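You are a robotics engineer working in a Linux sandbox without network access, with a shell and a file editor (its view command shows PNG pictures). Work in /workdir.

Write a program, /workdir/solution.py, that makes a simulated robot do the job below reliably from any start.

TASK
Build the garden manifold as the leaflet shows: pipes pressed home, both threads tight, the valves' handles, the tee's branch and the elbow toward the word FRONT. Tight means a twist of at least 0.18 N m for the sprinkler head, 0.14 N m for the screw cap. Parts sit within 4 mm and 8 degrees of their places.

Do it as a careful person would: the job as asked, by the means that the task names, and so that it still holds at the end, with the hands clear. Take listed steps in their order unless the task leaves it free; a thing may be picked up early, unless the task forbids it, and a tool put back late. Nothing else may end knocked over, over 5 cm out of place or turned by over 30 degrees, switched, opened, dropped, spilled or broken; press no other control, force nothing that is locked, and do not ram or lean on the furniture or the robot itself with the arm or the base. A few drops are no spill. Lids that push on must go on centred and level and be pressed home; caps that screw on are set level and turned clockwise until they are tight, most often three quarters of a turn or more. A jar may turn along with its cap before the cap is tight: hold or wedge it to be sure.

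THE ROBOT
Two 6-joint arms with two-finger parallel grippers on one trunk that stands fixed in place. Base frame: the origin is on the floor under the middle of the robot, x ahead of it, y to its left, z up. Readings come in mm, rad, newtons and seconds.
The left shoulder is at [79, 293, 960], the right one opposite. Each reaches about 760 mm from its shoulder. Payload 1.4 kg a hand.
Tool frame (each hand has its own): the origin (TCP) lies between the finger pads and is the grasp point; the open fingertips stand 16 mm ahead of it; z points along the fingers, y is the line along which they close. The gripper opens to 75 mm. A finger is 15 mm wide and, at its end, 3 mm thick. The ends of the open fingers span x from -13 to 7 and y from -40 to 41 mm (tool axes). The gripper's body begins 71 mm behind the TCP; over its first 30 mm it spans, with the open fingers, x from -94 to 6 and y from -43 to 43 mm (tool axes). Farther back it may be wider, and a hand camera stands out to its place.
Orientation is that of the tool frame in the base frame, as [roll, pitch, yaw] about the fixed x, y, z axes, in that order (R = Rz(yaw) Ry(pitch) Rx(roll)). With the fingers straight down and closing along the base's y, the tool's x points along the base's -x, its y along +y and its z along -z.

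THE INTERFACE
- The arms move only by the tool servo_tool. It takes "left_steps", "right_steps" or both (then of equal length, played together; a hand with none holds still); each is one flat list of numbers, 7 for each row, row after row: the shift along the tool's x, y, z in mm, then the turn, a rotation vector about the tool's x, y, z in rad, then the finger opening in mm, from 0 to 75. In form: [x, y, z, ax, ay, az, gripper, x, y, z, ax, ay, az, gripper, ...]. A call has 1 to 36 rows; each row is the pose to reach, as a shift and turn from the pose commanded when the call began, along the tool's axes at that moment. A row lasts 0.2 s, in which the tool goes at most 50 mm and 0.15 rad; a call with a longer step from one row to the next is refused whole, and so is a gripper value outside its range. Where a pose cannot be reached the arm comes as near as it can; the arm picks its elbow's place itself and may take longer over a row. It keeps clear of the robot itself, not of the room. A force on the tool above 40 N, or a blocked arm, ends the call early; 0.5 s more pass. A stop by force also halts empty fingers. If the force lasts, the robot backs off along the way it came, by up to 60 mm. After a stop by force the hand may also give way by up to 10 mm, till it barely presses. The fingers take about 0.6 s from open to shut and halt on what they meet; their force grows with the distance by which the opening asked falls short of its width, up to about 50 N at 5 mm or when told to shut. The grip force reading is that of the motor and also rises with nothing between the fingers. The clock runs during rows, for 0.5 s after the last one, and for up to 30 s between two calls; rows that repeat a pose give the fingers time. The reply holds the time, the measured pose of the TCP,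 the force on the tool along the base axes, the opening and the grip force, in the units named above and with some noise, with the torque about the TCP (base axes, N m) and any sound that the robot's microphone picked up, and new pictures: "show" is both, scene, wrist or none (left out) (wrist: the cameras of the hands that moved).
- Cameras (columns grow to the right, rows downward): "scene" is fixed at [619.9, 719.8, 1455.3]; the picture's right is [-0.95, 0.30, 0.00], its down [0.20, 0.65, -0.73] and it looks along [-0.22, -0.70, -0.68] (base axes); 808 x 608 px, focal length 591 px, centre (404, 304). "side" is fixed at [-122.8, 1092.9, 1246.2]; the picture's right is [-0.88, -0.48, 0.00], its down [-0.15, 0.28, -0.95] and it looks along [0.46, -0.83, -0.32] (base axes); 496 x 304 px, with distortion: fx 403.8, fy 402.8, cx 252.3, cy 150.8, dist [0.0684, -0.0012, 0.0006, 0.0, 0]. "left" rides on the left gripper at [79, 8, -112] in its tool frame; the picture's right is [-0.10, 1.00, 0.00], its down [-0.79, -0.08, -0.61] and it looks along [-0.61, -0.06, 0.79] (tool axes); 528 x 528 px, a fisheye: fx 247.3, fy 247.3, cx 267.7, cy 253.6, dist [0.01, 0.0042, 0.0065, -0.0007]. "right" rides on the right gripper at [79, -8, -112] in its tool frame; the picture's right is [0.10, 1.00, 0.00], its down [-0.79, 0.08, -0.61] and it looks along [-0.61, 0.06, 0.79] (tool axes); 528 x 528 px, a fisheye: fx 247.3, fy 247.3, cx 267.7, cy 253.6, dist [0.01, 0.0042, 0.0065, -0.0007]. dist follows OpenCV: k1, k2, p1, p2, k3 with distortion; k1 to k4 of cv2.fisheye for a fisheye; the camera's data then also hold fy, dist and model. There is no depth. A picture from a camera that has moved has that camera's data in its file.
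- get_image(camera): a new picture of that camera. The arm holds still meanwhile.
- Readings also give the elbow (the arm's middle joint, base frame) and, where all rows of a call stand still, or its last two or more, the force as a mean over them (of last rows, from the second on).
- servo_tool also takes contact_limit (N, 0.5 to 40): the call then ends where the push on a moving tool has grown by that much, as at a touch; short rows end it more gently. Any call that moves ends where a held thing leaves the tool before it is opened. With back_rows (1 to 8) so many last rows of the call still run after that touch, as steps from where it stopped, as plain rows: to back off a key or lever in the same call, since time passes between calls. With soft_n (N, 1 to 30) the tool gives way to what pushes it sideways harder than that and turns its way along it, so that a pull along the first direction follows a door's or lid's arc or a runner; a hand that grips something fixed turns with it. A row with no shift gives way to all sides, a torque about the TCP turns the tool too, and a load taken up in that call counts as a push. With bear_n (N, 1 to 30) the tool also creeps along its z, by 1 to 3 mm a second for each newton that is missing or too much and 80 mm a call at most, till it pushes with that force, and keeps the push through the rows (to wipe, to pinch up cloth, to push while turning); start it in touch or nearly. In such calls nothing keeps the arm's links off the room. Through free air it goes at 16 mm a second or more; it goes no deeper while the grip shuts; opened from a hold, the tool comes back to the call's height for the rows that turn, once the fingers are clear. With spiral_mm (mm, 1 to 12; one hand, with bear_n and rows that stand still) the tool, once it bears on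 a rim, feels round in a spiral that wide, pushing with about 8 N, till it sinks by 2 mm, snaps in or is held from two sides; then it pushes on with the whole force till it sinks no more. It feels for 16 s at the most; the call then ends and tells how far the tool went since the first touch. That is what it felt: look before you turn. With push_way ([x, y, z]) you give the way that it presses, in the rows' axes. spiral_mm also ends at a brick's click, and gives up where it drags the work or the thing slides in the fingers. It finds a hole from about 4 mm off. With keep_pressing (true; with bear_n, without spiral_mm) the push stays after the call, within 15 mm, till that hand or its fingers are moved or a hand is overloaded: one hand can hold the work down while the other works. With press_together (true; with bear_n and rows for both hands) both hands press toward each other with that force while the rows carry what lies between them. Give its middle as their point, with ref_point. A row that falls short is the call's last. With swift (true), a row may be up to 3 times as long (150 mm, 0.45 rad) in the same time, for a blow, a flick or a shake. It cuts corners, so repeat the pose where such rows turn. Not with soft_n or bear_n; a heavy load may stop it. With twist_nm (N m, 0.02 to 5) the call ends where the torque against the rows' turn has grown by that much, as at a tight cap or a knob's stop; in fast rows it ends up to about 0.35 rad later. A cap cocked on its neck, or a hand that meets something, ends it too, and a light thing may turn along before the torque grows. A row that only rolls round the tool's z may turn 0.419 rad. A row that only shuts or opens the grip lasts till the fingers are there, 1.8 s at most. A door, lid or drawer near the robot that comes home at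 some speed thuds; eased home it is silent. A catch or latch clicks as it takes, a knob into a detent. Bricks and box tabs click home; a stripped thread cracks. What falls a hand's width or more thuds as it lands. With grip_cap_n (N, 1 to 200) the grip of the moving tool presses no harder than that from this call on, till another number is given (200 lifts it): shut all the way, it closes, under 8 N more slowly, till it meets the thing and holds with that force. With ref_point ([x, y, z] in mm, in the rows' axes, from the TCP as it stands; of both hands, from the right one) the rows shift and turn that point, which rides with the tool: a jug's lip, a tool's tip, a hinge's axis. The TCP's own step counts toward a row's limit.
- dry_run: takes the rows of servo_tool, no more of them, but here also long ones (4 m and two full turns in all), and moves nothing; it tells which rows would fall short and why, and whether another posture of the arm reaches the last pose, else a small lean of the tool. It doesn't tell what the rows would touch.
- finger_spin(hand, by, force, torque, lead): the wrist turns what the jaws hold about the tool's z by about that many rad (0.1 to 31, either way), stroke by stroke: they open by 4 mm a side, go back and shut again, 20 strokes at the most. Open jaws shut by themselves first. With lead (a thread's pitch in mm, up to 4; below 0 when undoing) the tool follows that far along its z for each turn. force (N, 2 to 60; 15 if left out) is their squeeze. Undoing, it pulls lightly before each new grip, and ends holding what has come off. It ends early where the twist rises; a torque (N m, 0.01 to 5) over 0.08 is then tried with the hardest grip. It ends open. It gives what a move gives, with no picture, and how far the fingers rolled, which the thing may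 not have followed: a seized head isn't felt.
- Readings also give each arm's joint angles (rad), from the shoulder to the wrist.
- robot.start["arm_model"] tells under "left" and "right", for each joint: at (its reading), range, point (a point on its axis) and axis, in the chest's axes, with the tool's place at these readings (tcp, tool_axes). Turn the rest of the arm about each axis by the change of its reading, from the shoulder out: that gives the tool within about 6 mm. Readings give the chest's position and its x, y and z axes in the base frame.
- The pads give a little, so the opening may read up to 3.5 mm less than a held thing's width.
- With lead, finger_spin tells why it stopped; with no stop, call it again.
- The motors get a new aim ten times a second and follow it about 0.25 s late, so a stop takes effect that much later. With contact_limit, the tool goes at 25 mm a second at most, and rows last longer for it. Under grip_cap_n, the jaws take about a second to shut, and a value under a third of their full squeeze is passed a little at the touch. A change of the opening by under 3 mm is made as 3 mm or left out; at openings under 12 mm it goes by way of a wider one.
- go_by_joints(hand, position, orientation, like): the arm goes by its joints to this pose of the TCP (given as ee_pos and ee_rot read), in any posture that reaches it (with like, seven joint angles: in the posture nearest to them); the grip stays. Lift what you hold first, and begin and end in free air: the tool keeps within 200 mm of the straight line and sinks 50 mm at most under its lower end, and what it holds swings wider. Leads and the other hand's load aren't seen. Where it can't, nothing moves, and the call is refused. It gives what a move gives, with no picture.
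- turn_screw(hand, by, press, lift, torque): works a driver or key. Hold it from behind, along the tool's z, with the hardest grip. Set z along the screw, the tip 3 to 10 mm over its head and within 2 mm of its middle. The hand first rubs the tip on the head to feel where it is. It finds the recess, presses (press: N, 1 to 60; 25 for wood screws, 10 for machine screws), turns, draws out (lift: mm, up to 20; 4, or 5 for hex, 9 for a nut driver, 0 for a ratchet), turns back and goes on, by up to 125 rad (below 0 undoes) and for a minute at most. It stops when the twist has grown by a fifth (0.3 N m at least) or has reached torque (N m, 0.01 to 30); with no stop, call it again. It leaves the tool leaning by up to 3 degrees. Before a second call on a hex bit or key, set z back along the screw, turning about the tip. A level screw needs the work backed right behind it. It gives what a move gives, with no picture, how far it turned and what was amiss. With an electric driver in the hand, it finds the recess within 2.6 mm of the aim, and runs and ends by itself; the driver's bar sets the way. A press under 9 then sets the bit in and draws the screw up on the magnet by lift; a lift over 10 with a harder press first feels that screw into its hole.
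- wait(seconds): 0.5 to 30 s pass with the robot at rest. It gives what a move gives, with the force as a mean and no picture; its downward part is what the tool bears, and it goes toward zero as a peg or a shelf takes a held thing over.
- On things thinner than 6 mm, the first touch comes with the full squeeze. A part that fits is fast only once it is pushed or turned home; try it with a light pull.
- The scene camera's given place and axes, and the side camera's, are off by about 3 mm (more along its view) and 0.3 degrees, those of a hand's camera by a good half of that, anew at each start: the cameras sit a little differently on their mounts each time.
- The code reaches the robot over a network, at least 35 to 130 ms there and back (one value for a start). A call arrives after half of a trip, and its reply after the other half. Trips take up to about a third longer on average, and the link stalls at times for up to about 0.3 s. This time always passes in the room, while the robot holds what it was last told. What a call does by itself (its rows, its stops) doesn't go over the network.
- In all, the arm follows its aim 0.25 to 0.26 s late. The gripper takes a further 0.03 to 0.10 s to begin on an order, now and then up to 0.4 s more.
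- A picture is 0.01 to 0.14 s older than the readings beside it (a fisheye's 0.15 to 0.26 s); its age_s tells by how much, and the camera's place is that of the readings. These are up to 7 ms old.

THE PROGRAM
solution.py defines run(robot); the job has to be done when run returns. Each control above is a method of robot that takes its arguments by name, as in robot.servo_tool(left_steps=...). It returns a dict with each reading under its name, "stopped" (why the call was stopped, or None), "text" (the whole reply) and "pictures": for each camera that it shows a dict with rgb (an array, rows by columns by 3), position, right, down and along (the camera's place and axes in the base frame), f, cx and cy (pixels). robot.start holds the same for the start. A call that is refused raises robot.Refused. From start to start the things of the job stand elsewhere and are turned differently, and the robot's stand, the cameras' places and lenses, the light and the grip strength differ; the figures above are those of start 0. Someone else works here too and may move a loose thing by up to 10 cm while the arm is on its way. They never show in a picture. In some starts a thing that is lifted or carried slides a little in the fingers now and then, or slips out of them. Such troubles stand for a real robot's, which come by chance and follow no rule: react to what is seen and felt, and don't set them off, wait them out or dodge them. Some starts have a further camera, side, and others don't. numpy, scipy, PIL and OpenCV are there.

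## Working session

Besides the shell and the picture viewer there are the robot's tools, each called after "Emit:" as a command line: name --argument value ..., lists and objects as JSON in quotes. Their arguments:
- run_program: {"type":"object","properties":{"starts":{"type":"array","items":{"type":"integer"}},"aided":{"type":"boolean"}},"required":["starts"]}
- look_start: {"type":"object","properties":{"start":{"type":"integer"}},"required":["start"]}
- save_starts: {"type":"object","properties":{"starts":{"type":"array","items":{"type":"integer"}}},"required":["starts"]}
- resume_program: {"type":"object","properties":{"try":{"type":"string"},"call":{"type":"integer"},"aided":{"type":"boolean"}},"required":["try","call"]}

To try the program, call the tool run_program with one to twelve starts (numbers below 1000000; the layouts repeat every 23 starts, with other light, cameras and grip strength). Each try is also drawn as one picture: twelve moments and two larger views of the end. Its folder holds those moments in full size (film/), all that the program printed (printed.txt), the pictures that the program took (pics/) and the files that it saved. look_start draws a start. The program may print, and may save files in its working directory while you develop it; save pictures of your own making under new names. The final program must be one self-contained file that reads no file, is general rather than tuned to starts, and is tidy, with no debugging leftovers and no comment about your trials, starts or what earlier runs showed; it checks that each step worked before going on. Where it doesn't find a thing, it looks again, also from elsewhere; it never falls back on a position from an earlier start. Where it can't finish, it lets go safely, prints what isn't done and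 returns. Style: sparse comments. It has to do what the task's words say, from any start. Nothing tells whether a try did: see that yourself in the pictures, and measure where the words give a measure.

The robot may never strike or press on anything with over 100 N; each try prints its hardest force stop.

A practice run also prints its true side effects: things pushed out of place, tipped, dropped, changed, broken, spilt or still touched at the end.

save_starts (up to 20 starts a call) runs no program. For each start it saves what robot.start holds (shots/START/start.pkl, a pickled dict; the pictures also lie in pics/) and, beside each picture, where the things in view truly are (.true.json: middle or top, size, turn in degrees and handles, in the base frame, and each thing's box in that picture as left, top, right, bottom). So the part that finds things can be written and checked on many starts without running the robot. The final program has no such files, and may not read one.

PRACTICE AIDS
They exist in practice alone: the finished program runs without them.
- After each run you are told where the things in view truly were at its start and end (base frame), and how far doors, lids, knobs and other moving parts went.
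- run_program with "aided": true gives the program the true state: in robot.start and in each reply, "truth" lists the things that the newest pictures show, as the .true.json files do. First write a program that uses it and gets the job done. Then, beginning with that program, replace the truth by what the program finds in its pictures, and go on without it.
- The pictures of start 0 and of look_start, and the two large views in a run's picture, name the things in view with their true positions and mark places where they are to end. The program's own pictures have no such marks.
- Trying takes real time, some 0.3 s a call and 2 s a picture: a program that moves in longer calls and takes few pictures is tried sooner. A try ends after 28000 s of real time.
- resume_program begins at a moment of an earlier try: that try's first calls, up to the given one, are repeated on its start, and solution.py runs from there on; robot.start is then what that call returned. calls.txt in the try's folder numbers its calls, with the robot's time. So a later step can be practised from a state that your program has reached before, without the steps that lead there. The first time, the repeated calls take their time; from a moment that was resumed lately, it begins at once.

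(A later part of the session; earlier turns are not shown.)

View /workdir/v/a.png

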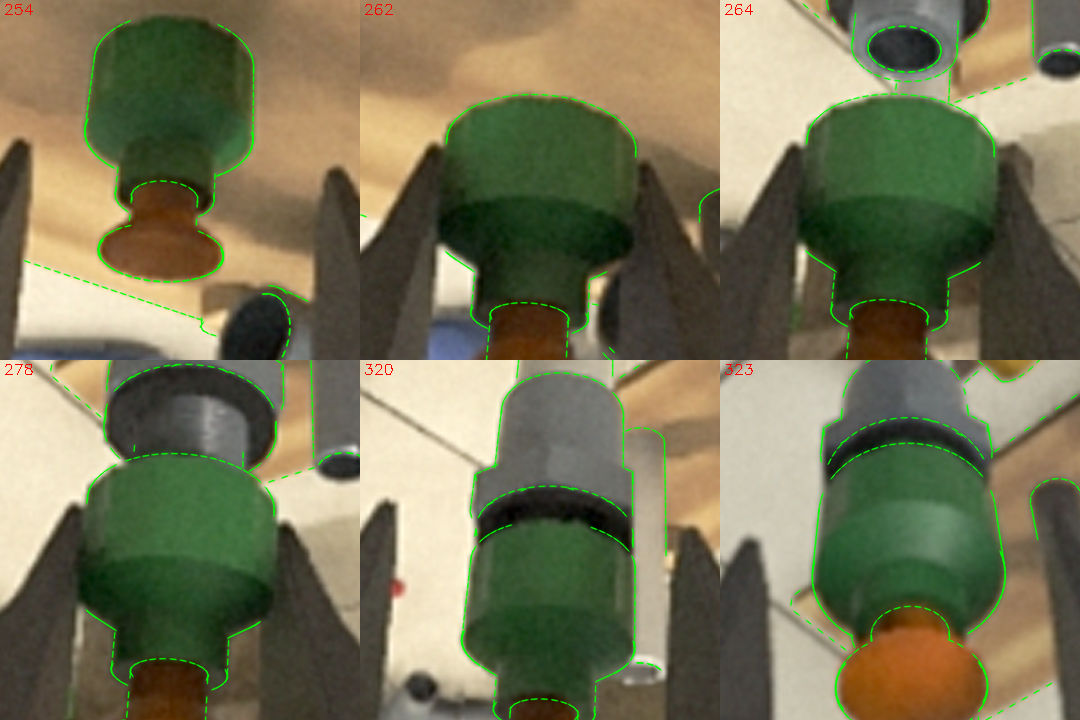

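```bash
cd /workdir && ls && wc -l src/*.py
```

```text
D.json
D1.json
armfit.py
calib.pkl
calib.py
calib1.pkl
cam.py
col1.py
col2.py
colours.npy
colours.pkl
dev.py
dv.py
dv2.py
ed.py
exp_common.py
fric.npy
go.sh
harness.py
kin.py
leaf.py
mk.sh
models_dev.py
o1.txt
o2.txt
pics
pv.py
reg.pkl
reg.py
runs
sheet.py
shots
solution.py
src
start0
t1.py
t10.py
t11.py
t12.py
t2.py
t3.py
t4.py
t5.py
t6.py
t7.py
t8.py
t9.py
trace.py
v
x1.py
x2.py
x3.py
x4.py
x5.py
x6.py
x7.py
x8.py
x9.py
x_common.py
x_fric.py
x_fric2.py
x_survey.py
zoom.py
    81 src/a_geometry.py
   146 src/b_shapes.py
    83 src/bb_parts.py
    65 src/c_camera.py
    78 src/cc_colour.py
    76 src/d_outline.py
    54 src/e_kinematics.py
    72 src/f_match.py
    96 src/g_world.py
   197 src/h_arm.py
    61 src/i_clear.py
    98 src/j_grips.py
   259 src/k_find.py
    52 src/l_paths.py
   185 src/m_cell.py
   138 src/n_routes.py
    44 src/o_joints.py
   113 src/p_hands.py
   168 src/q_fit.py
    98 src/r_job.py
  2164 total
```

```bash
cd /workdir && cat src/a_geometry.py src/b_shapes.py src/bb_parts.py
```

```text
from copy import copy
from functools import lru_cache
from itertools import product

import cv2
import numpy as np
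from scipy.linalg import block_diag
from scipy.sparse.csgraph import dijkstra
from scipy.spatial import ConvexHull
from scipy.spatial.transform import Rotation

UP = np.array([0.0, 0.0, 1.0])
DEG = np.pi / 180


class Trouble(Exception):
    """A step has not worked."""


# ---------------------------------------------------------------- rigid poses (4 x 4, mm)

def unit(v):
    v = np.asarray(v, float)
    return v / np.maximum(np.linalg.norm(v, axis=-1, keepdims=True), 1e-12)


def norm(v):
    return np.linalg.norm(v, axis=-1)


def dot(a, b):
    return np.einsum('...i,...i->...', a, b)


def wrap(angle):
    return (angle + np.pi) % (2 * np.pi) - np.pi


def pose(shift=(0, 0, 0), rotation=np.eye(3)):
    shift, rotation = np.asarray(shift, float), np.asarray(rotation, float)
    T = np.zeros(np.broadcast_shapes(shift.shape[:-1], rotation.shape[:-2]) + (4, 4))
    T[..., :3, :3], T[..., :3, 3], T[..., 3, 3] = rotation, shift, 1
    return T


def turn(axis, angle):
    """Pose turned about axis 0, 1 or 2; angle may be an array."""
    angle = np.asarray(angle, float)
    T = np.zeros(angle.shape + (4, 4)) + np.eye(4)
    i, j = (axis + 1) % 3, (axis + 2) % 3
    T[..., i, i] = T[..., j, j] = np.cos(angle)
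    T[..., j, i], T[..., i, j] = np.sin(angle), -np.sin(angle)
    return T


def inverse(T):
    R = np.swapaxes(T[..., :3, :3], -1, -2)
    return pose(-(R @ T[..., :3, 3:])[..., 0], R)


def apply(T, points):
    return np.asarray(points, float) @ np.swapaxes(T[..., :3, :3], -1, -2) + (
        T[..., None, :3, 3] if T.ndim > 2 else T[:3, 3])


def nudged(T, step):
    """T shifted by step[:3] and turned about its own origin by step[3:], in base axes."""
    return pose(T[..., :3, 3] + step[:3], Rotation.from_rotvec(step[3:]).as_matrix() @ T[..., :3, :3])


def offset(T, start):
    """The step that nudges start into T."""
    return np.r_[T[:3, 3] - start[:3, 3], Rotation.from_matrix(T[:3, :3] @ start[:3, :3].T).as_rotvec()]


def shifted(T, shift):
    return pose(T[..., :3, 3] + shift, T[..., :3, :3])


def angle_between(a, b):
    return np.arccos(np.clip(dot(unit(a), unit(b)), -1, 1))


# ---------------------------------------------------------------- shapes

TABLE, WOOD, PLANK, GREY, BLACK, WHITE, YELLOW, ORANGE, GREEN, RED, BLUE, BRASS, ROBOT, HOLE, UNKNOWN = range(15)


def lathe(sections, origin=(0, 0, 0), axis=UP, bores=(0, 0), inside=HOLE):
    """Cones on one axis, each (from, to, radius, radius, material); bores show as discs on the ends."""
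    origin, axis = np.array(origin, float), np.array(axis, float)
    ends = (sections[0][0], sections[-1][1])
    discs = [(z - 0.03, z + 0.03, r, r, inside) for z, r in zip(ends, bores) if r]
    return [('cone', origin + a * axis, origin + b * axis, ra, rb, material)
            for a, b, ra, rb, material in list(sections) + discs]


def block(corners, material):
    return [('block', np.array(corners, float), material)]


def box(xs, ys, zs, material):
    return block([(x, y, z) for x in xs for y in ys for z in zs], material)


def hexagon(zs, radius, material, x=0.0):
    return block([(x + radius * np.sin(k * np.pi / 3), radius * np.cos(k * np.pi / 3), z)
                  for k in range(6) for z in zs], material)


class Shape:
    """A union of cones and convex blocks, which can be ray-cast and outlined."""

    def __init__(self, solids):
        cones = [s[1:] for s in solids if s[0] == 'cone']
        blocks = [s[1:] for s in solids if s[0] == 'block']
        self.a, b = (np.array([c[k] for c in cones]).reshape(-1, 3) for k in (0, 1))
        self.ra, self.rb = (np.array([c[k] for c in cones], float) for k in (2, 3))
        self.axis, self.length = unit(b - self.a), norm(b - self.a)
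        self.side = unit(np.cross(self.axis, [0.48, 0.6, 0.64]))
        self.material = np.array([s[-1] for s in cones + blocks])
        centres = list((self.a + b) / 2)
        radii = list(np.hypot(self.length / 2, np.maximum(self.ra, self.rb)))
        self.planes, edges, self.facets = np.zeros((len(blocks), 20, 4)) + [0, 0, 1, 1e5], [], []
        for k, (corners, _) in enumerate(blocks):
            hull = ConvexHull(corners)
            self.planes[k, :len(hull.equations)] = hull.equations * [1, 1, 1, -1]
            edges += [corners[list(pair)] for pair in sorted(
                tuple(np.intersect1d(hull.simplices[i], hull.simplices[j]))
                for i, near in enumerate(hull.neighbors) for j in near
                if i < j and hull.equations[i, :3] @ hull.equations[j, :3] < 0.9999)]
            self.facets += list(corners[hull.simplices])
            centres.append(corners.mean(0))
            radii.append(norm(corners - centres[-1]).max())
        self.edges = np.array(edges).reshape(-1, 2, 3)
        self.centres, self.radii = np.array(centres), np.array(radii)
        self.points = self.lines(None, 2.5)[0]
        self.centre, self.half = (self.points.min(0) + self.points.max(0)) / 2, np.ptp(self.points, axis=0) / 2
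        self.radius = norm(self.points - self.centre).max()
        grid = self.centre + self.half * np.random.default_rng(0).uniform(-1, 1, (300, 3))
        self.core = grid[self.distances(grid).min(1) < 0]

    def distances(self, points):
        """Signed distance from each point to each solid."""
        z = points @ self.axis.T - dot(self.a, self.axis)
        r = np.sqrt(np.abs(dot(points, points)[:, None] - 2 * points @ self.a.T + dot(self.a, self.a) - z * z))
        side = r - self.ra - (self.rb - self.ra) * np.clip(z / self.length, 0, 1)
        end = np.abs(z - self.length / 2) - self.length / 2
        cones = np.hypot(np.maximum(side, 0), np.maximum(end, 0)) + np.minimum(np.maximum(side, end), 0)
        blocks = [(points @ planes[:, :3].T - planes[:, 3]).max(1) for planes in self.planes]
        return np.column_stack([cones] + blocks)

    def skin(self, spacing):
        """Points all over the surface."""
        points = [self.lines(None, spacing)[0]]
        for a, axis, side, length, ra, rb in zip(self.a, self.axis, self.side, self.length, self.ra, self.rb):
            for s in np.linspace(0, 1, int(length / spacing) + 2)[1:-1]:
                r = ra + s * (rb - ra)
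                angles = np.arange(0, 2 * np.pi, spacing / max(r, spacing))[:, None]
                points.append(a + s * length * axis + r * (np.cos(angles) * side + np.sin(angles) * np.cross(axis, side)))
        for corners in self.facets:
            n = int(norm(corners - np.roll(corners, 1, 0)).max() / spacing) + 1
            points.append(np.array([(i, j, n - i - j) for i in range(n + 1) for j in range(n + 1 - i)]) / n @ corners)
        points = np.concatenate(points)
        points = points[self.distances(points).min(1) > -0.5]
        return points[np.sort(np.unique(np.round(points / spacing), axis=0, return_index=True)[1])]

    def cast(self, eye, rays):
        """Distance and solid that each ray meets first."""
        distance, solid = np.full(len(rays), np.inf), np.full(len(rays), -1)
        to = self.centres - eye
        reach = dot(to, to) - (self.radii + 0.1) ** 2
        ray, hit = np.nonzero(rays @ to.T > np.where(reach > 0, np.sqrt(np.abs(reach)), -np.inf))
        cone = hit < len(self.a)
        t = np.empty(len(ray))
        with np.errstate(all='ignore'):
            t[cone] = self.cast_cones(eye, rays[ray[cone]], hit[cone])
            planes = self.planes[hit[~cone] - len(self.a)]
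            slope = dot(planes[..., :3], rays[ray[~cone], None]) + 1e-12
            cross = (planes[..., 3] - planes[..., :3] @ eye) / slope
            enter, leave = np.where(slope < 0, cross, -np.inf), np.where(slope > 0, cross, np.inf).min(1)
            t[~cone] = np.where((enter.max(1) < leave) & (enter.max(1) > 0), enter.max(1), np.inf)
        order = np.argsort(-t)[np.count_nonzero(np.isinf(t)):]
        distance[ray[order]], solid[ray[order]] = t[order], hit[order]
        return distance, solid

    def cast_cones(self, eye, d, k):
        o, u, ra, rb, length = eye - self.a[k], self.axis[k], self.ra[k], self.rb[k], self.length[k]
        oz, dz, od, oo, slope = dot(o, u), dot(d, u), dot(o, d), dot(o, o), (rb - ra) / length
        r0 = ra + slope * oz
        a, b, c = 1 - dz * dz * (1 + slope * slope), od - oz * dz - slope * dz * r0, oo - oz * oz - r0 * r0
        t = (-b - np.sqrt(b * b - a * c)) / a
        z = oz + t * dz
        options = [np.where((z >= 0) & (z <= length) & (t > 0), t, np.inf)]
        for z, r in ((0, ra), (length, rb)):
            t = (z - oz) / dz
            options.append(np.where((oo + 2 * t * od + t * t - z * z <= r * r) & (t > 0), t, np.inf))
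        return np.min(options, 0)

    def lines(self, eye, spacing):
        """Points and tangents on all rims and edges, and on the cones' flanks as seen from eye."""
        def divide(lengths):
            counts = np.round(lengths / spacing).astype(int)
            index = np.repeat(np.arange(len(counts)), counts)
            return index, ((np.arange(counts.sum()) - (np.cumsum(counts) - counts)[index] + 0.5)
                           / counts[index])[:, None]

        other, b = np.cross(self.axis, self.side), self.a + self.axis * self.length[:, None]
        points, tangents, segments = [], [], [self.edges]
        for centre, r in ((self.a, self.ra), (b, self.rb)):
            k, s = divide(2 * np.pi * r)
            cos, sin = np.cos(2 * np.pi * s), np.sin(2 * np.pi * s)
            points.append(centre[k] + r[k, None] * (cos * self.side[k] + sin * other[k]))
            tangents.append(cos * other[k] - sin * self.side[k])
        if eye is not None:
            o = eye - self.a
            oz = dot(o, self.axis)
            out = o - oz[:, None] * self.axis
            cos = (self.ra + (self.rb - self.ra) / self.length * oz) / np.maximum(norm(out), 1e-6)
            seen, out = np.abs(cos) < 1, unit(out)
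            for sign in (-1, 1):
                way = cos[:, None] * out + sign * np.sqrt(np.abs(1 - cos ** 2))[:, None] * np.cross(self.axis, out)
                segments.append(np.stack([self.a + self.ra[:, None] * way, b + self.rb[:, None] * way], 1)[seen])
        start, end = np.concatenate(segments).transpose(1, 0, 2)
        k, s = divide(norm(end - start))
        return (np.concatenate(points + [start[k] + s * (end - start)[k]]),
                np.concatenate(tangents + [unit(end - start)[k]]))


# ---------------------------------------------------------------- the kit (z along a part, front at -y)

PIPE, FITTING, BORE = 10.8, 13.35, 11.3
FRONT = (0, -1, 0)
OUTLETS = (-170.0, -85.0, 0.0, 85.0, 170.0)
SOCKET_TOP, BOARD_TOP = 73.0, 8.5


def pipe(length, material):
    return lathe([(0, length, PIPE, PIPE, material)], bores=(9.1, 9.1))


def valve(handle):
    return (lathe([(0, 12.4, FITTING, FITTING, GREY), (12.4, 25.8, 19.7, 19.7, BLACK), (25.8, 52, 18.5, 18.5, GREY),
                   (52, 58, 18.5, FITTING, GREY), (58, 78, FITTING, FITTING, GREY)], bores=(BORE, BORE))
            + lathe([(15, 23.8, 9, 9, GREY), (23.8, 34.9, 10.3, 10.3, handle)], (0, 0, 42.3), FRONT)
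            + box((-4, 4), (-34.8, -27.7), (15.5, 69.1), handle))


def elbow():
    solids = (lathe([(0, 26, FITTING, FITTING, GREY)], bores=(BORE, 0))
              + lathe([(14, 39.8, FITTING, FITTING, GREY)], (0, 0, 40), FRONT, (0, BORE)))
    for a in np.radians([15, 45, 75]):
        solids += lathe([(-7, 7, 13.15, 13.15, GREY)], (0, 14 * np.cos(a) - 14, 26 + 14 * np.sin(a)),
                        (0, -np.sin(a), np.cos(a)))
    return solids


def header():
    tees = [(x - 38.7, x + 38.7, FITTING, FITTING, GREY) for x in OUTLETS]
    solids = box(*SLABS['header'][0], PLANK) + lathe(
        [(-229.1, -210.2, 13, 13, BRASS), (-210.2, 211, PIPE, PIPE, GREY)] + tees
        + [(211, 226, FITTING, FITTING, WHITE)], (0, 0, 33.3), (1, 0, 0))
    for x in OUTLETS[:4]:
        solids += lathe([(33.3, SOCKET_TOP, FITTING, FITTING, GREY)], (x, 0, 0), bores=(0, BORE))
    return (solids + hexagon((73, 81.3), 16.5, GREY, OUTLETS[4])
            + lathe([(33.3, 73, FITTING, FITTING, GREY), (81.3, 93.1, 9.8, 9.8, GREY)], (OUTLETS[4], 0, 0), UP, (0, 7)))


def board(name, pegs, radius, height):
    return sum([box(*slab, WOOD) for slab in SLABS[name]]
               + [lathe([(BOARD_TOP, BOARD_TOP + height, radius, radius, WOOD)], (x, y, 0)) for x, y in pegs], [])


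SLABS = {'header': [((-230, 230), (-49.7, 49.7), (0, 17.3))],
         'fittings board': [((-110, 110), (-124.9, 124.9), (0, BOARD_TOP)),
                            ((-58.5, -50.5), (-107.7, -68.7), (BOARD_TOP, 16.6))],
         'pipe board': [((-62.5, 62.5), (-125.6, 125.6), (0, BOARD_TOP))]}
FITTING_PEGS = [(x, 86.9) for x in (-54.5, 0.5, 55.5)] + [(x, 3.9) for x in (-82.5, -27.5, 27.5, 82.5)]
PIPE_PEGS = [(-32, 94), (32, 61), (-32, 31), (32, -2), (-32, -32), (32, -65), (-32, -95)]
SHAPES = {name: Shape(solids) for name, solids in {
    'header': header(),
    'fittings board': board('fittings board', FITTING_PEGS, 10, 12),
    'pipe board': board('pipe board', PIPE_PEGS, 8, 16),
    'long pipe': pipe(115, WHITE),
    'short pipe': pipe(80, GREY),
    'stub pipe': pipe(62, BLACK),
    'blue valve': valve(BLUE),
    'red valve': valve(RED),
    'tee': (lathe([(0, 10.1, 13.5, 13.5, BLACK), (10.1, 78, FITTING, FITTING, GREY)], bores=(BORE, BORE))
            + lathe([(0, 39.6, FITTING, FITTING, GREY)], (0, 0, 39.4), FRONT, (0, BORE))),
    'elbow': elbow(),
    'adaptor': (lathe([(0, 23.4, FITTING, FITTING, GREY), (32.7, 46.4, 9.7, 9.7, GREY)], bores=(BORE, 6.7))
                + hexagon((23.4, 32.7), 17.9, GREY)),
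    'hose tail': lathe([(0, 27, FITTING, FITTING, ORANGE), (27, 30.6, FITTING, 7.1, ORANGE),
                        (30.6, 55, 7.1, 7.1, ORANGE)], bores=(BORE, 5)),
    'sprinkler head': lathe([(0, 17.3, 15.9, 15.9, GREEN), (17.3, 22.3, 15.9, 9, GREEN), (22.3, 30.3, 9, 9, GREEN),
                             (30.3, 41.5, 6, 6, ORANGE), (41.5, 42, 11, 11, ORANGE), (42, 45, 11, 1, ORANGE)],
                            bores=(10, 0)),
    'screw cap': lathe([(0, 17.6, 15.6, 15.6, YELLOW), (17.6, 19, 15.6, 13, YELLOW)], bores=(10, 0)),
    'stop end': lathe([(0, 25.6, FITTING, FITTING, WHITE), (25.6, 29.5, FITTING, 1, WHITE)], bores=(BORE, 0)),
    'washer': lathe([(0, 3, 15.5, 15.5, BLACK)], bores=(10.5, 10.5), inside=UNKNOWN),
}.items()}
FINGER = np.array([(6.4, 0, 14.7), (-5.6, 0, 15.3), (-23.4, 0, -6.9), (-44.7, 0, -46.7), (15, 0, -68),
                   (5.2, 2.2, 16.1), (3.5, 25.2, -49.9), (15.1, 17, -65.7), (-46.5, 8.7, -50)])


@lru_cache(None)
def gripper(gap):
    return Shape(sum((block((FINGER + [0, gap / 2, 0]) * [1, side, 1], ROBOT) for side in (-1, 1)),
                     box((-95, -8), (-50, 50), (-200, -62), ROBOT)))
```

```bash
cd /workdir && cat src/c_camera.py src/cc_colour.py src/d_outline.py src/e_kinematics.py src/f_match.py src/g_world.py | cut -c1-200
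```

```text
# ---------------------------------------------------------------- cameras

class View:
    """A picture with its lens; T is the camera's pose."""

    def __init__(self, picture):
        axes = np.column_stack([picture[k] for k in ('right', 'down', 'along')])
        self.T = pose(picture['position'], Rotation.from_matrix(axes).as_matrix())
        self.focal = np.array([picture['f'], picture.get('fy', picture['f'])])
        self.middle = np.array([picture['cx'], picture['cy']])
        self.fisheye = picture.get('model') == 'fisheye'
        self.dist = np.array(picture.get('dist', np.zeros(5)), float)
        self.rgb = np.asarray(picture['rgb'], np.float32)
        self.size, self.palette, self.hands = np.array(self.rgb.shape[1::-1]), None, []

    @property
    def eye(self):
        return self.T[:3, 3]

    def moved(self, move):
        """The same picture as if the robot had been elsewhere by this motion."""
        view = copy(self)
        view.T, view.hands = move @ self.T, [Body('hand', hand.shape, move @ hand.T) for hand in self.hands]
        return view

    def project(self, points, T=None):
        p = apply(inverse(self.T if T is None else T), points)
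        xy, z, k = p[..., :2], p[..., 2:], self.dist
        if self.fisheye:
            r = norm(xy)[..., None] + 1e-9
            angle = np.arctan2(r, z)
            a = np.minimum(angle, 1.3) ** 2
            xy = xy / r * angle * (1 + a * (k[0] + a * (k[1] + a * (k[2] + a * k[3]))))
        else:
            xy = xy / np.maximum(z, 1e-3)
            a = np.minimum(dot(xy, xy), 1.0)[..., None]
            xy = xy * (1 + a * (k[0] + a * k[1]))
        return xy * self.focal + self.middle

    def rays(self, pixels):
        xy, k = (np.asarray(pixels, float) - self.middle) / self.focal, self.dist
        bent = r = norm(xy)[..., None] + 1e-9
        for _ in range(4):
            a = np.minimum(r, 1.3) ** 2
            r = bent / (1 + a * (k[0] + a * (k[1] + self.fisheye * a * (k[2] + a * k[3]))))
        angle = r if self.fisheye else np.arctan(r)
        return np.concatenate([xy / bent * np.sin(angle), np.cos(angle)], -1) @ self.T[:3, :3].T

    def inside(self, pixels, margin=3):
        good = ((pixels > margin) & (pixels < self.size - 1 - margin)).all(-1)
        return good & (norm(pixels - self.middle) < 272 - margin) if self.fisheye else good

    def may_show(self, body):
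        to = body.centre - self.eye
        return norm(to) < 330 + body.shape.radius and (
            angle_between(to, self.T[:3, 2]) < 1.1 + body.shape.radius / norm(to))


def sample(image, pixels):
    flat = np.asarray(pixels, np.float32).reshape(-1, 2)
    padded = np.resize(flat, (len(flat) // 1024 + 1, 1024, 2))
    values = cv2.remap(image, padded, None, cv2.INTER_LINEAR, borderMode=cv2.BORDER_REPLICATE)
    return values.reshape((-1,) + image.shape[2:])[:len(flat)].reshape(pixels.shape[:-1] + image.shape[2:])


# ---------------------------------------------------------------- colours

# material, weight, mean of (log brightness, red - green, blue - green) against the table, Cholesky factor
COLOURS = (
    (TABLE, 0.13, -0.45, 0.03, -0.07, 0.193, -0.002, 0.02, -0.009, -0.013, 0.032),
    (TABLE, 0.86, -0.02, 0, -0.01, 0.135, -0.004, 0.015, 0.011, -0.008, 0.022),
    (TABLE, 0.01, 0.04, -0.08, 0.1, 0.101, -0.002, 0.015, 0.004, -0.008, 0.032),
    (WOOD, 0.39, -0.81, 0.18, -0.21, 0.233, 0.018, 0.032, 0.008, -0.016, 0.03),
    (WOOD, 0.61, -0.44, 0.2, -0.28, 0.159, -0.025, 0.031, -0.012, 0.008, 0.038),
    (PLANK, 0.41, -1.3, 0.19, -0.13, 0.42, -0.045, 0.052, 0.055, -0.049, 0.04),
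    (PLANK, 0.59, -0.85, 0.22, -0.1, 0.16, 0.023, 0.047, -0.006, -0.028, 0.025),
    (GREY, 0.05, -0.97, 0.1, -0.12, 0.495, 0, 0.065, -0.012, -0.077, 0.056),
    (GREY, 0.67, -1.01, -0.04, 0.08, 0.234, -0.027, 0.043, 0.033, -0.039, 0.032),
    (GREY, 0.28, -0.4, -0.1, 0.15, 0.243, 0.011, 0.03, -0.009, -0.02, 0.024),
    (BLACK, 0.54, -1.84, 0.15, -0.19, 0.298, -0.006, 0.039, -0.006, -0.033, 0.049),
    (BLACK, 0.46, -1.42, 0.08, -0.1, 0.408, 0.008, 0.072, 0.002, -0.098, 0.045),
    (WHITE, 0.7, -0.62, 0.03, -0.04, 0.216, -0.011, 0.029, 0.011, -0.02, 0.028),
    (WHITE, 0.3, 0.06, -0.03, 0.06, 0.145, -0.004, 0.018, 0.013, -0.011, 0.021),
    (YELLOW, 0.14, -1.19, 0.2, -1.36, 0.203, 0.007, 0.045, 0.05, -0.086, 0.199),
    (YELLOW, 0.86, -0.49, 0.1, -1.26, 0.245, -0.039, 0.03, 0.184, 0.06, 0.224),
    (ORANGE, 0.65, -1.22, 0.63, -0.92, 0.241, 0.033, 0.056, 0.007, -0.116, 0.123),
    (ORANGE, 0.35, -0.57, 0.53, -0.59, 0.215, -0.082, 0.072, 0.033, -0.02, 0.164),
    (GREEN, 1, -1.32, -0.5, -0.47, 0.265, -0.048, 0.132, 0.056, 0.017, 0.065),
    (RED, 0.74, -1.44, 1.12, -0.19, 0.183, 0.032, 0.113, 0.033, 0.007, 0.073),
    (RED, 0.26, -1.11, 1.11, -0.01, 0.242, -0.062, 0.128, 0.026, -0.005, 0.036),
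    (BLUE, 0.56, -1.24, -0.22, 0.54, 0.202, -0.031, 0.085, 0.034, -0.071, 0.041),
    (BLUE, 0.44, -1.07, -0.37, 0.66, 0.235, -0.002, 0.086, 0.032, -0.049, 0.037),
    (BRASS, 0.63, -1.11, 0.27, -0.93, 0.341, -0.016, 0.04, 0.02, 0.023, 0.137),
    (BRASS, 0.37, -0.24, 0.12, -0.69, 0.245, -0.064, 0.039, 0.218, -0.092, 0.14),
    (HOLE, 1, -1.74, -0.09, 0.11, 0.312, -0.003, 0.052, 0.01, -0.04, 0.041),
)
LEVELS = 56


def table_white(view):
    """Colour of the lit table top, by which all other colours are judged."""
    grid = np.stack(np.meshgrid(np.arange(20, 510, 3.0), np.arange(10, 300, 3.0)), -1).reshape(-1, 2)
    rays = view.rays(grid)
    x, y, _ = (view.eye + rays * (TABLE_Z - view.eye[2]) / np.minimum(rays[:, 2:], -0.1)).T
    colours = sample(view.rgb, grid[view.inside(grid) & (x > 250) & (x < 620) & (np.abs(y) < 600)])
    light = colours.mean(1)
    table = colours[light > 0.72 * np.percentile(light, 90)]
    unclipped = table[table.max(1) <= max(245, np.percentile(table.max(1), 15))]
    tint = np.median(unclipped / unclipped.mean(1, keepdims=True), 0)
    return tint * np.percentile(table.mean(1), 70)


class Palette:
    """How well a colour of one camera suits each material, from 0 to 1."""

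    def __init__(self, white):
        self.white, steps = white, 255 * ((np.arange(LEVELS) + 0.5) / LEVELS) ** 2
        rgb = np.stack(np.meshgrid(steps, steps, steps, indexing='ij'), -1).reshape(-1, 3)
        r, g, b = np.log(rgb / white + 0.06).T
        hues = np.stack([(r + g + b) / 3, r - g, b - g], -1)
        density = np.zeros((LEVELS ** 3, UNKNOWN + 1), np.float32)
        for material, weight, *numbers in COLOURS:
            L = np.zeros((3, 3))
            L[np.tril_indices(3)] = numbers[3:]
            for share, shade in ((1, (0, 0, 0)), (0.3 * (material in (YELLOW, ORANGE, GREEN, RED, BLUE)), (0.5, 0, 0.2 * numbers[2]))):
                z = (hues + shade - numbers[:3]) @ np.linalg.inv(L).T
                density[:, material] += share * weight / np.linalg.det(L) * (1 + dot(z, z) / 7) ** -5
        self.table = density / (density.max(1, keepdims=True) + 0.3)
        clipped = (rgb.max(1) > 245) & (rgb.min(1) > 200)
        self.table[np.ix_(clipped, [TABLE, WHITE, GREY])] = 1, 1, 0.1
        self.table[:, BLACK] = np.maximum(self.table[:, BLACK], 0.6 * self.table[:, HOLE])
        self.table[:, ROBOT] = self.table[:, [BLACK, HOLE]].max(1)
        self.table[:, HOLE] = np.clip(-0.4 - hues[:, 0], 0, 1)

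    @staticmethod
    def index(rgb):
        r, g, b = np.moveaxis((np.sqrt(np.maximum(rgb, 0) / 255.1) * LEVELS).astype(np.int32), -1, 0)
        return (r * LEVELS + g) * LEVELS + b

    def suits(self, rgb, material):
        return self.table[self.index(rgb), material]


# ---------------------------------------------------------------- outlines of known things in a picture

TABLE_Z = 720.0


class Body:
    def __init__(self, name, shape, T, holder=None):
        self.name, self.shape, self.T, self.holder = name, shape, T, holder
        self.slots = self.anchor = None
        self.sureness = 0.0

    @property
    def centre(self):
        return apply(self.T, self.shape.centre)

    def storey(self):
        return self.holder.storey() + 1 if isinstance(self.holder, Body) else 0


def cast(bodies, eye, rays):
    """Distance, body and material that each ray meets first; the background is body -1."""
    distance, owner, material = np.full(len(rays), np.inf), np.full(len(rays), -1), np.full(len(rays), UNKNOWN)
    for k, body in enumerate(bodies):
        to = body.centre - eye
        reach = to @ to - body.shape.radius ** 2 - 1
        near = np.flatnonzero(rays @ to > np.sqrt(reach)) if reach > 0 else np.arange(len(rays))
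        if len(near):
            R = body.T[:3, :3]
            t, solid = body.shape.cast((eye - body.T[:3, 3]) @ R, rays[near] @ R)
            first = t < distance[near]
            near = near[first]
            distance[near], owner[near], material[near] = t[first], k, body.shape.material[solid[first]]
    return distance, owner, material


class Outline:
    """Visible edge points of some bodies among all; normals point from the body's surface outward."""

    def __init__(self, view, bodies, among, step=3.0):
        eye, rows = view.eye, [np.zeros((0, 9))]
        for body in bodies:
            distance = max(norm(body.centre - eye) - body.shape.radius / 2, 90.0)
            spacing = float(np.clip(step * distance / view.focal[0], 1.0, 6.0)) * (1 + (body.shape.radius > 100))
            local, tangents = body.shape.lines(apply(inverse(body.T), eye), spacing)
            rows.append(np.c_[local, tangents @ body.T[:3, :3].T, np.full(len(local), among.index(body)),
                              np.arange(len(local)), np.full(len(local), spacing)])
        rows = np.concatenate(rows)
        self.among, self.local, self.owner = among, rows[:, :3], rows[:, 6].astype(int)
        self.index, self.spacing = rows[:, 7].astype(int), rows[:, 8]
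        points = self.points()
        self.pixels = view.project(points)
        along = view.project(points + 0.05 * rows[:, 3:6]) - self.pixels
        self.length = np.minimum(norm(along) / 0.05 * self.spacing, 8.0)
        self.normals = unit(along) @ [[0, 1], [-1, 0]]
        self.keep(view.inside(self.pixels))
        depth = norm(self.points() - eye)
        sides = self.pixels + np.array([-0.4, 0.4, -2.2, 2.2])[:, None, None] * self.normals
        distance, owner, material = (a.reshape(4, -1) for a in cast(among, eye, view.rays(sides.reshape(-1, 2))))
        gap = np.where(owner[:2] == self.owner, np.abs(distance[:2] - depth), np.inf)
        own, every = (gap + 1e3 * (material[:2] >= HOLE)).argmin(0), np.arange(len(depth))
        self.normals *= (1 - 2 * own)[:, None]
        self.inner, self.outer = material[own, every], material[1 - own, every]
        slack = 1.5 + 0.3 * np.sqrt(depth)
        self.keep((gap[own, every] < slack) & (distance[:2].min(0) > depth - slack) & (self.inner != self.outer)
                  & (material[:2] == material[2:]).all(0) & ((self.outer != ROBOT) | (self.inner == ROBOT)))

    def keep(self, chosen):
        for name, value in vars(self).items():
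            if isinstance(value, np.ndarray):
                setattr(self, name, value[chosen])

    def points(self):
        T = np.array([body.T for body in self.among])[self.owner]
        return (T[:, :3, :3] @ self.local[..., None])[..., 0] + T[:, :3, 3]


# ---------------------------------------------------------------- the arms' geometry

SIDES = {'left': 1.0, 'right': -1.0}
JOINT_LOW = np.array([-2.5, -1.536, 0.30, -1.536, -1.536, -2.059])
JOINT_HIGH = np.array([2.5, 2.059, 3.054, 1.536, 1.536, 2.059])
UPPER_ARM, FOREARM, FOREARM_BEND = 264.0, np.hypot(245, 60), np.arctan2(60, 245)
JOINT_AXES = (2, 1, 1, 1, 0, 2)
FINGERS_DOWN = turn(1, np.pi)
WRIST_TO_TOOL = pose([-44, 0, -166.3]) @ FINGERS_DOWN


def shoulder(hand):
    return np.array([60.0, 300 * SIDES[hand], 960.0])


def links(hand, q):
    """Frames of the six joints and of the tool."""
    q = np.asarray(q, float) + [0, 0, 0, -np.pi, 0, 0]
    steps = (shoulder(hand), (20, 0, 0), (0, 0, UPPER_ARM), (-60, 0, 245), (0, 0, -74), (0, 0, 0))
    frames = [np.eye(4)]
    for k in range(6):
        frames.append(frames[-1] @ pose(steps[k]) @ turn(JOINT_AXES[k], q[..., k]))
    return frames[1:] + [frames[-1] @ WRIST_TO_TOOL]


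def solve_joints(hand, T):
    """Joint angles for tool poses, and how far each pose is inside the arm's limits (rad)."""
    wrist = T @ inverse(WRIST_TO_TOOL)
    x, y, z = np.moveaxis(wrist[..., :3, 3] - shoulder(hand), -1, 0)
    bearing = np.arctan2(y, x)
    M = turn(2, -bearing) @ wrist
    pitch = np.arctan2(M[..., 0, 2], M[..., 2, 2])
    r, z = np.hypot(x, y) - 20 + 74 * np.sin(pitch), z + 74 * np.cos(pitch)
    cos = (r * r + z * z - UPPER_ARM ** 2 - FOREARM ** 2) / (2 * UPPER_ARM * FOREARM)
    bend = np.arccos(np.clip(cos, -1, 1))
    lean = np.arctan2(r, z) - np.arctan2(FOREARM * np.sin(bend), UPPER_ARM + FOREARM * np.cos(bend))
    q = np.stack([bearing, lean, bend + FOREARM_BEND, pitch + np.pi - lean - bend - FOREARM_BEND,
                  np.arcsin(np.clip(-M[..., 1, 2], -1, 1)), np.arctan2(M[..., 1, 0], M[..., 1, 1])], -1)
    margin = np.minimum(q - JOINT_LOW, JOINT_HIGH - q).min(-1)
    return q, np.minimum(margin, np.where(cos < 1, bend - 0.2, 0.8 - cos))


def jacobian(hand, q):
    """Shift of the TCP and turn of the tool for each joint's turn."""
    frames = links(hand, q)
    axes = np.array([frame[:3, k] for frame, k in zip(frames, JOINT_AXES)])
    return np.c_[np.cross(axes, frames[6][:3, 3] - np.array(frames)[:6, :3, 3]), axes].T


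def leaning(heading, tilt):
    """Tool pointing down, its fingers raised by tilt toward the heading."""
    return turn(2, heading) @ turn(1, -np.asarray(tilt)) @ FINGERS_DOWN


# ---------------------------------------------------------------- matching outlines to a picture

class Matches:
    """The picture's edges across each outline point, weighed by contrast and by the colours on both sides."""

    def __init__(self, view, outline, reach):
        self.view, self.outline = view, outline
        steps, normals = np.arange(-reach - 2.5, reach + 2.6, 0.5), outline.normals
        self.start = view.project(outline.points())
        line = self.start[:, None] + steps[:, None] * normals[:, None]
        aside = 0.8 * normals[:, None, ::-1] * [1, -1]
        rgb = (sample(view.rgb, line + aside) + sample(view.rgb, line - aside)) / 2
        linear = 255 * (rgb / 255) ** 1.7
        slope = norm(linear[:, 2:] - linear[:, :-2])
        slope = (slope[:, 2:] + 2 * slope[:, 1:-1] + slope[:, :-2]) / 4
        before, here, after = slope[:, 1:-3], slope[:, 2:-2], slope[:, 3:-1]
        peak = (here > before) & (here >= after)
        self.offsets = steps[4:-4] + peak * 0.25 * (before - after) / np.minimum(before - 2 * here + after, -1e-6)
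        light = rgb[:, 4:-4].mean(-1)
        contrast = here / (1.7 * ((light + 10) / 255) ** 0.7 * (light + 40))
        index, table = view.palette.index(rgb), view.palette.table
        own, other = outline.inner[:, None], outline.outer[:, None]
        inner = table[index[:, :-8], own]
        outer = np.where(other == UNKNOWN, 1 - 0.6 * table[index[:, 8:], own], table[index[:, 8:], other])
        self.strength = (peak * contrast ** 2 / (contrast ** 2 + np.where(own == WHITE, 0.06, 0.1) ** 2) * np.minimum(contrast / 0.6 + 0.6, 1.2)
                         * (0.08 + 0.92 * inner ** 0.4) * (0.3 + 0.7 * outer ** 0.3))

    def residuals(self, pixels, sigma):
        """For each point at pixels: the way to its edge and the trust in that."""
        way = self.offsets - dot(pixels - self.start, self.outline.normals)[:, None]
        weights = self.strength * np.exp(-0.5 * (way / np.reshape(sigma, (-1, 1))) ** 2)
        total = weights.sum(1) + 1e-9
        return dot(weights, way) / total, total / (total + 0.15) * np.minimum(1, dot(weights, self.strength) / total)

    def support(self, body):
        """Share of the body's visible outline that the picture bears out, and that outline's length."""
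        own = self.outline.owner == self.outline.among.index(body)
        length = self.outline.length * own
        trust = self.residuals(self.view.project(self.outline.points()), 1.0)[1]
        return (trust @ length) / (length.sum() + 1e-6), length.sum()


def twist_rows(view, outline):
    """Pixels of the outline's points, and how each moves across its edge for a twist about the base's origin."""
    points = outline.points()
    pixels = view.project(points + np.vstack([np.zeros(3), 0.01 * np.eye(3)])[:, None])
    G = dot(pixels[1:] - pixels[0], outline.normals).T / 0.01
    return pixels[0], np.c_[G, np.cross(points, G)]


def about(point):
    """Turns a twist about this point into one about the base's origin."""
    A = np.eye(6)
    A[:3, 3:] = np.cross(point, np.eye(3)).T
    return A


def both_axes(T):
    return np.kron(np.eye(2), T[:3, :3])


def about_middle(body, covariance):
    """A covariance about the body's middle as one about its origin."""
    A = about(body.centre - body.T[:3, 3])
    return A @ covariance @ A.T


def spread(shift, angle):
    """Covariance of a pose from its deviations in mm and degrees."""
    return np.diag(np.r_[np.broadcast_to(shift, 3), np.broadcast_to(angle, 3) * DEG] ** 2)


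# ---------------------------------------------------------------- what is known of the room and the arms

class World:
    """A Kalman filter over the arms' errors and the poses of all things."""

    def __init__(self):
        self.x, self.P = np.zeros(0), np.zeros((0, 0))
        self.arms, self.bodies = {}, []

    def extend(self, mean, covariance):
        slots = len(self.x) + np.arange(len(mean))
        self.x, self.P = np.r_[self.x, mean], block_diag(self.P, covariance)
        return slots

    def put(self, body, T, covariance, holder=None):
        """Starts the body's estimate anew at T; it and the covariance are kept in the frame of any holder."""
        if body.slots is None:
            body.slots = self.extend(np.zeros(6), covariance)
        if body not in self.bodies:
            self.bodies.append(body)
        self.x[body.slots] = self.P[body.slots] = self.P[:, body.slots] = 0
        self.P[np.ix_(body.slots, body.slots)] = covariance
        body.holder, body.anchor, body.T = holder, inverse(holder.T) @ T if holder else T, T

    def doubt(self, body, covariance):
        self.P[np.ix_(body.slots, body.slots)] += covariance

    def forget(self, body):
        if body in self.bodies:
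            self.bodies.remove(body)
        body.holder = None

    def measure(self, body, T, frame, covariance):
        """Takes in that the body is at T, as judged from a frame with this sensitivity."""
        S = np.linalg.solve(about(body.T[:3, 3]), self.sensitivity(body) - frame)
        gain = self.P @ S.T @ np.linalg.inv(S @ self.P @ S.T + covariance)
        self.x, self.P = self.x + gain @ offset(T, body.T), self.P - gain @ S @ self.P
        self.refresh()

    def refresh(self):
        for arm in self.arms.values():
            arm.T = arm.true_pose(arm.q, arm.lash)
        for body in sorted(self.bodies, key=Body.storey):
            T = nudged(body.anchor, self.x[body.slots])
            body.T = body.holder.T @ T if body.holder else T

    def sensitivity(self, body):
        """The body's twist for each change of the state."""
        if isinstance(body.holder, Body):
            S = self.sensitivity(body.holder)
        else:
            S = body.holder.sensitivity() if body.holder else np.zeros((6, len(self.x)))
        if body.slots is not None:
            S[:, body.slots] = about(body.T[:3, 3]) @ (both_axes(body.holder.T) if body.holder else np.eye(6))
        return S

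    def observe(self, arm, view, skip=()):
        """Fits the state to a picture; returns each body's support in it."""
        prior, hands = self.x.copy(), [other.hand_body() for other in self.arms.values()]
        own = hands[list(self.arms.values()).index(arm)]
        among = self.bodies + hands
        view.T, view.hands = arm.camera(), hands
        wanted = [body for body in self.bodies if body not in skip and view.may_show(body)] + [own] * (arm.gap > 60)
        covariance = self.P
        for stage, floor in enumerate((2.0, 1.3, 0.9)):
            outline = Outline(view, wanted, among) if stage != 1 else outline
            outline.keep((outline.inner != ROBOT) | (outline.pixels[:, 1] < 305))
            seen = [(body, outline.owner == among.index(body)) for body in wanted]
            relative = [self.sensitivity(body) - arm.sensitivity(camera=True) for body in wanted]
            rows, sigma = twist_rows(view, outline)[1], np.zeros(len(outline.owner))
            for (body, own_points), S in zip(seen, relative):
                sigma[own_points] = dot(rows[own_points] @ (S @ covariance @ S.T), rows[own_points])
            sigma = np.clip(np.sqrt(sigma) * 0.6 ** stage, floor, 6.0 / 2 ** stage)
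            matches = Matches(view, outline, np.ceil(2 * sigma.max(initial=1.5)))
            for _ in range(3):
                pixels, rows = twist_rows(view, outline)
                way, trust = matches.residuals(pixels, sigma)
                weights = trust * outline.length / 3 / np.maximum(sigma, 1) ** 2
                H, g = np.zeros_like(self.P), np.zeros_like(self.x)
                for (body, own_points), S in zip(seen, relative):
                    J, A = rows[own_points], about(body.centre)
                    information = J.T @ (J * weights[own_points, None])
                    blunt = np.linalg.inv(np.eye(6) + information @ A @ MODEL_ERROR @ A.T)
                    H += S.T @ blunt @ information @ S
                    g += S.T @ blunt @ J.T @ (weights * way)[own_points]
                gain = np.linalg.solve(np.eye(len(g)) + self.P @ H, self.P)
                self.x = prior + gain @ (g + H @ (self.x - prior))
                self.refresh()
                view.T, own.T = arm.camera(), arm.T
        self.P = (gain + gain.T) / 2
        return {body: matches.support(body) for body in wanted}


MODEL_ERROR = spread(0.15, 0.25)
```

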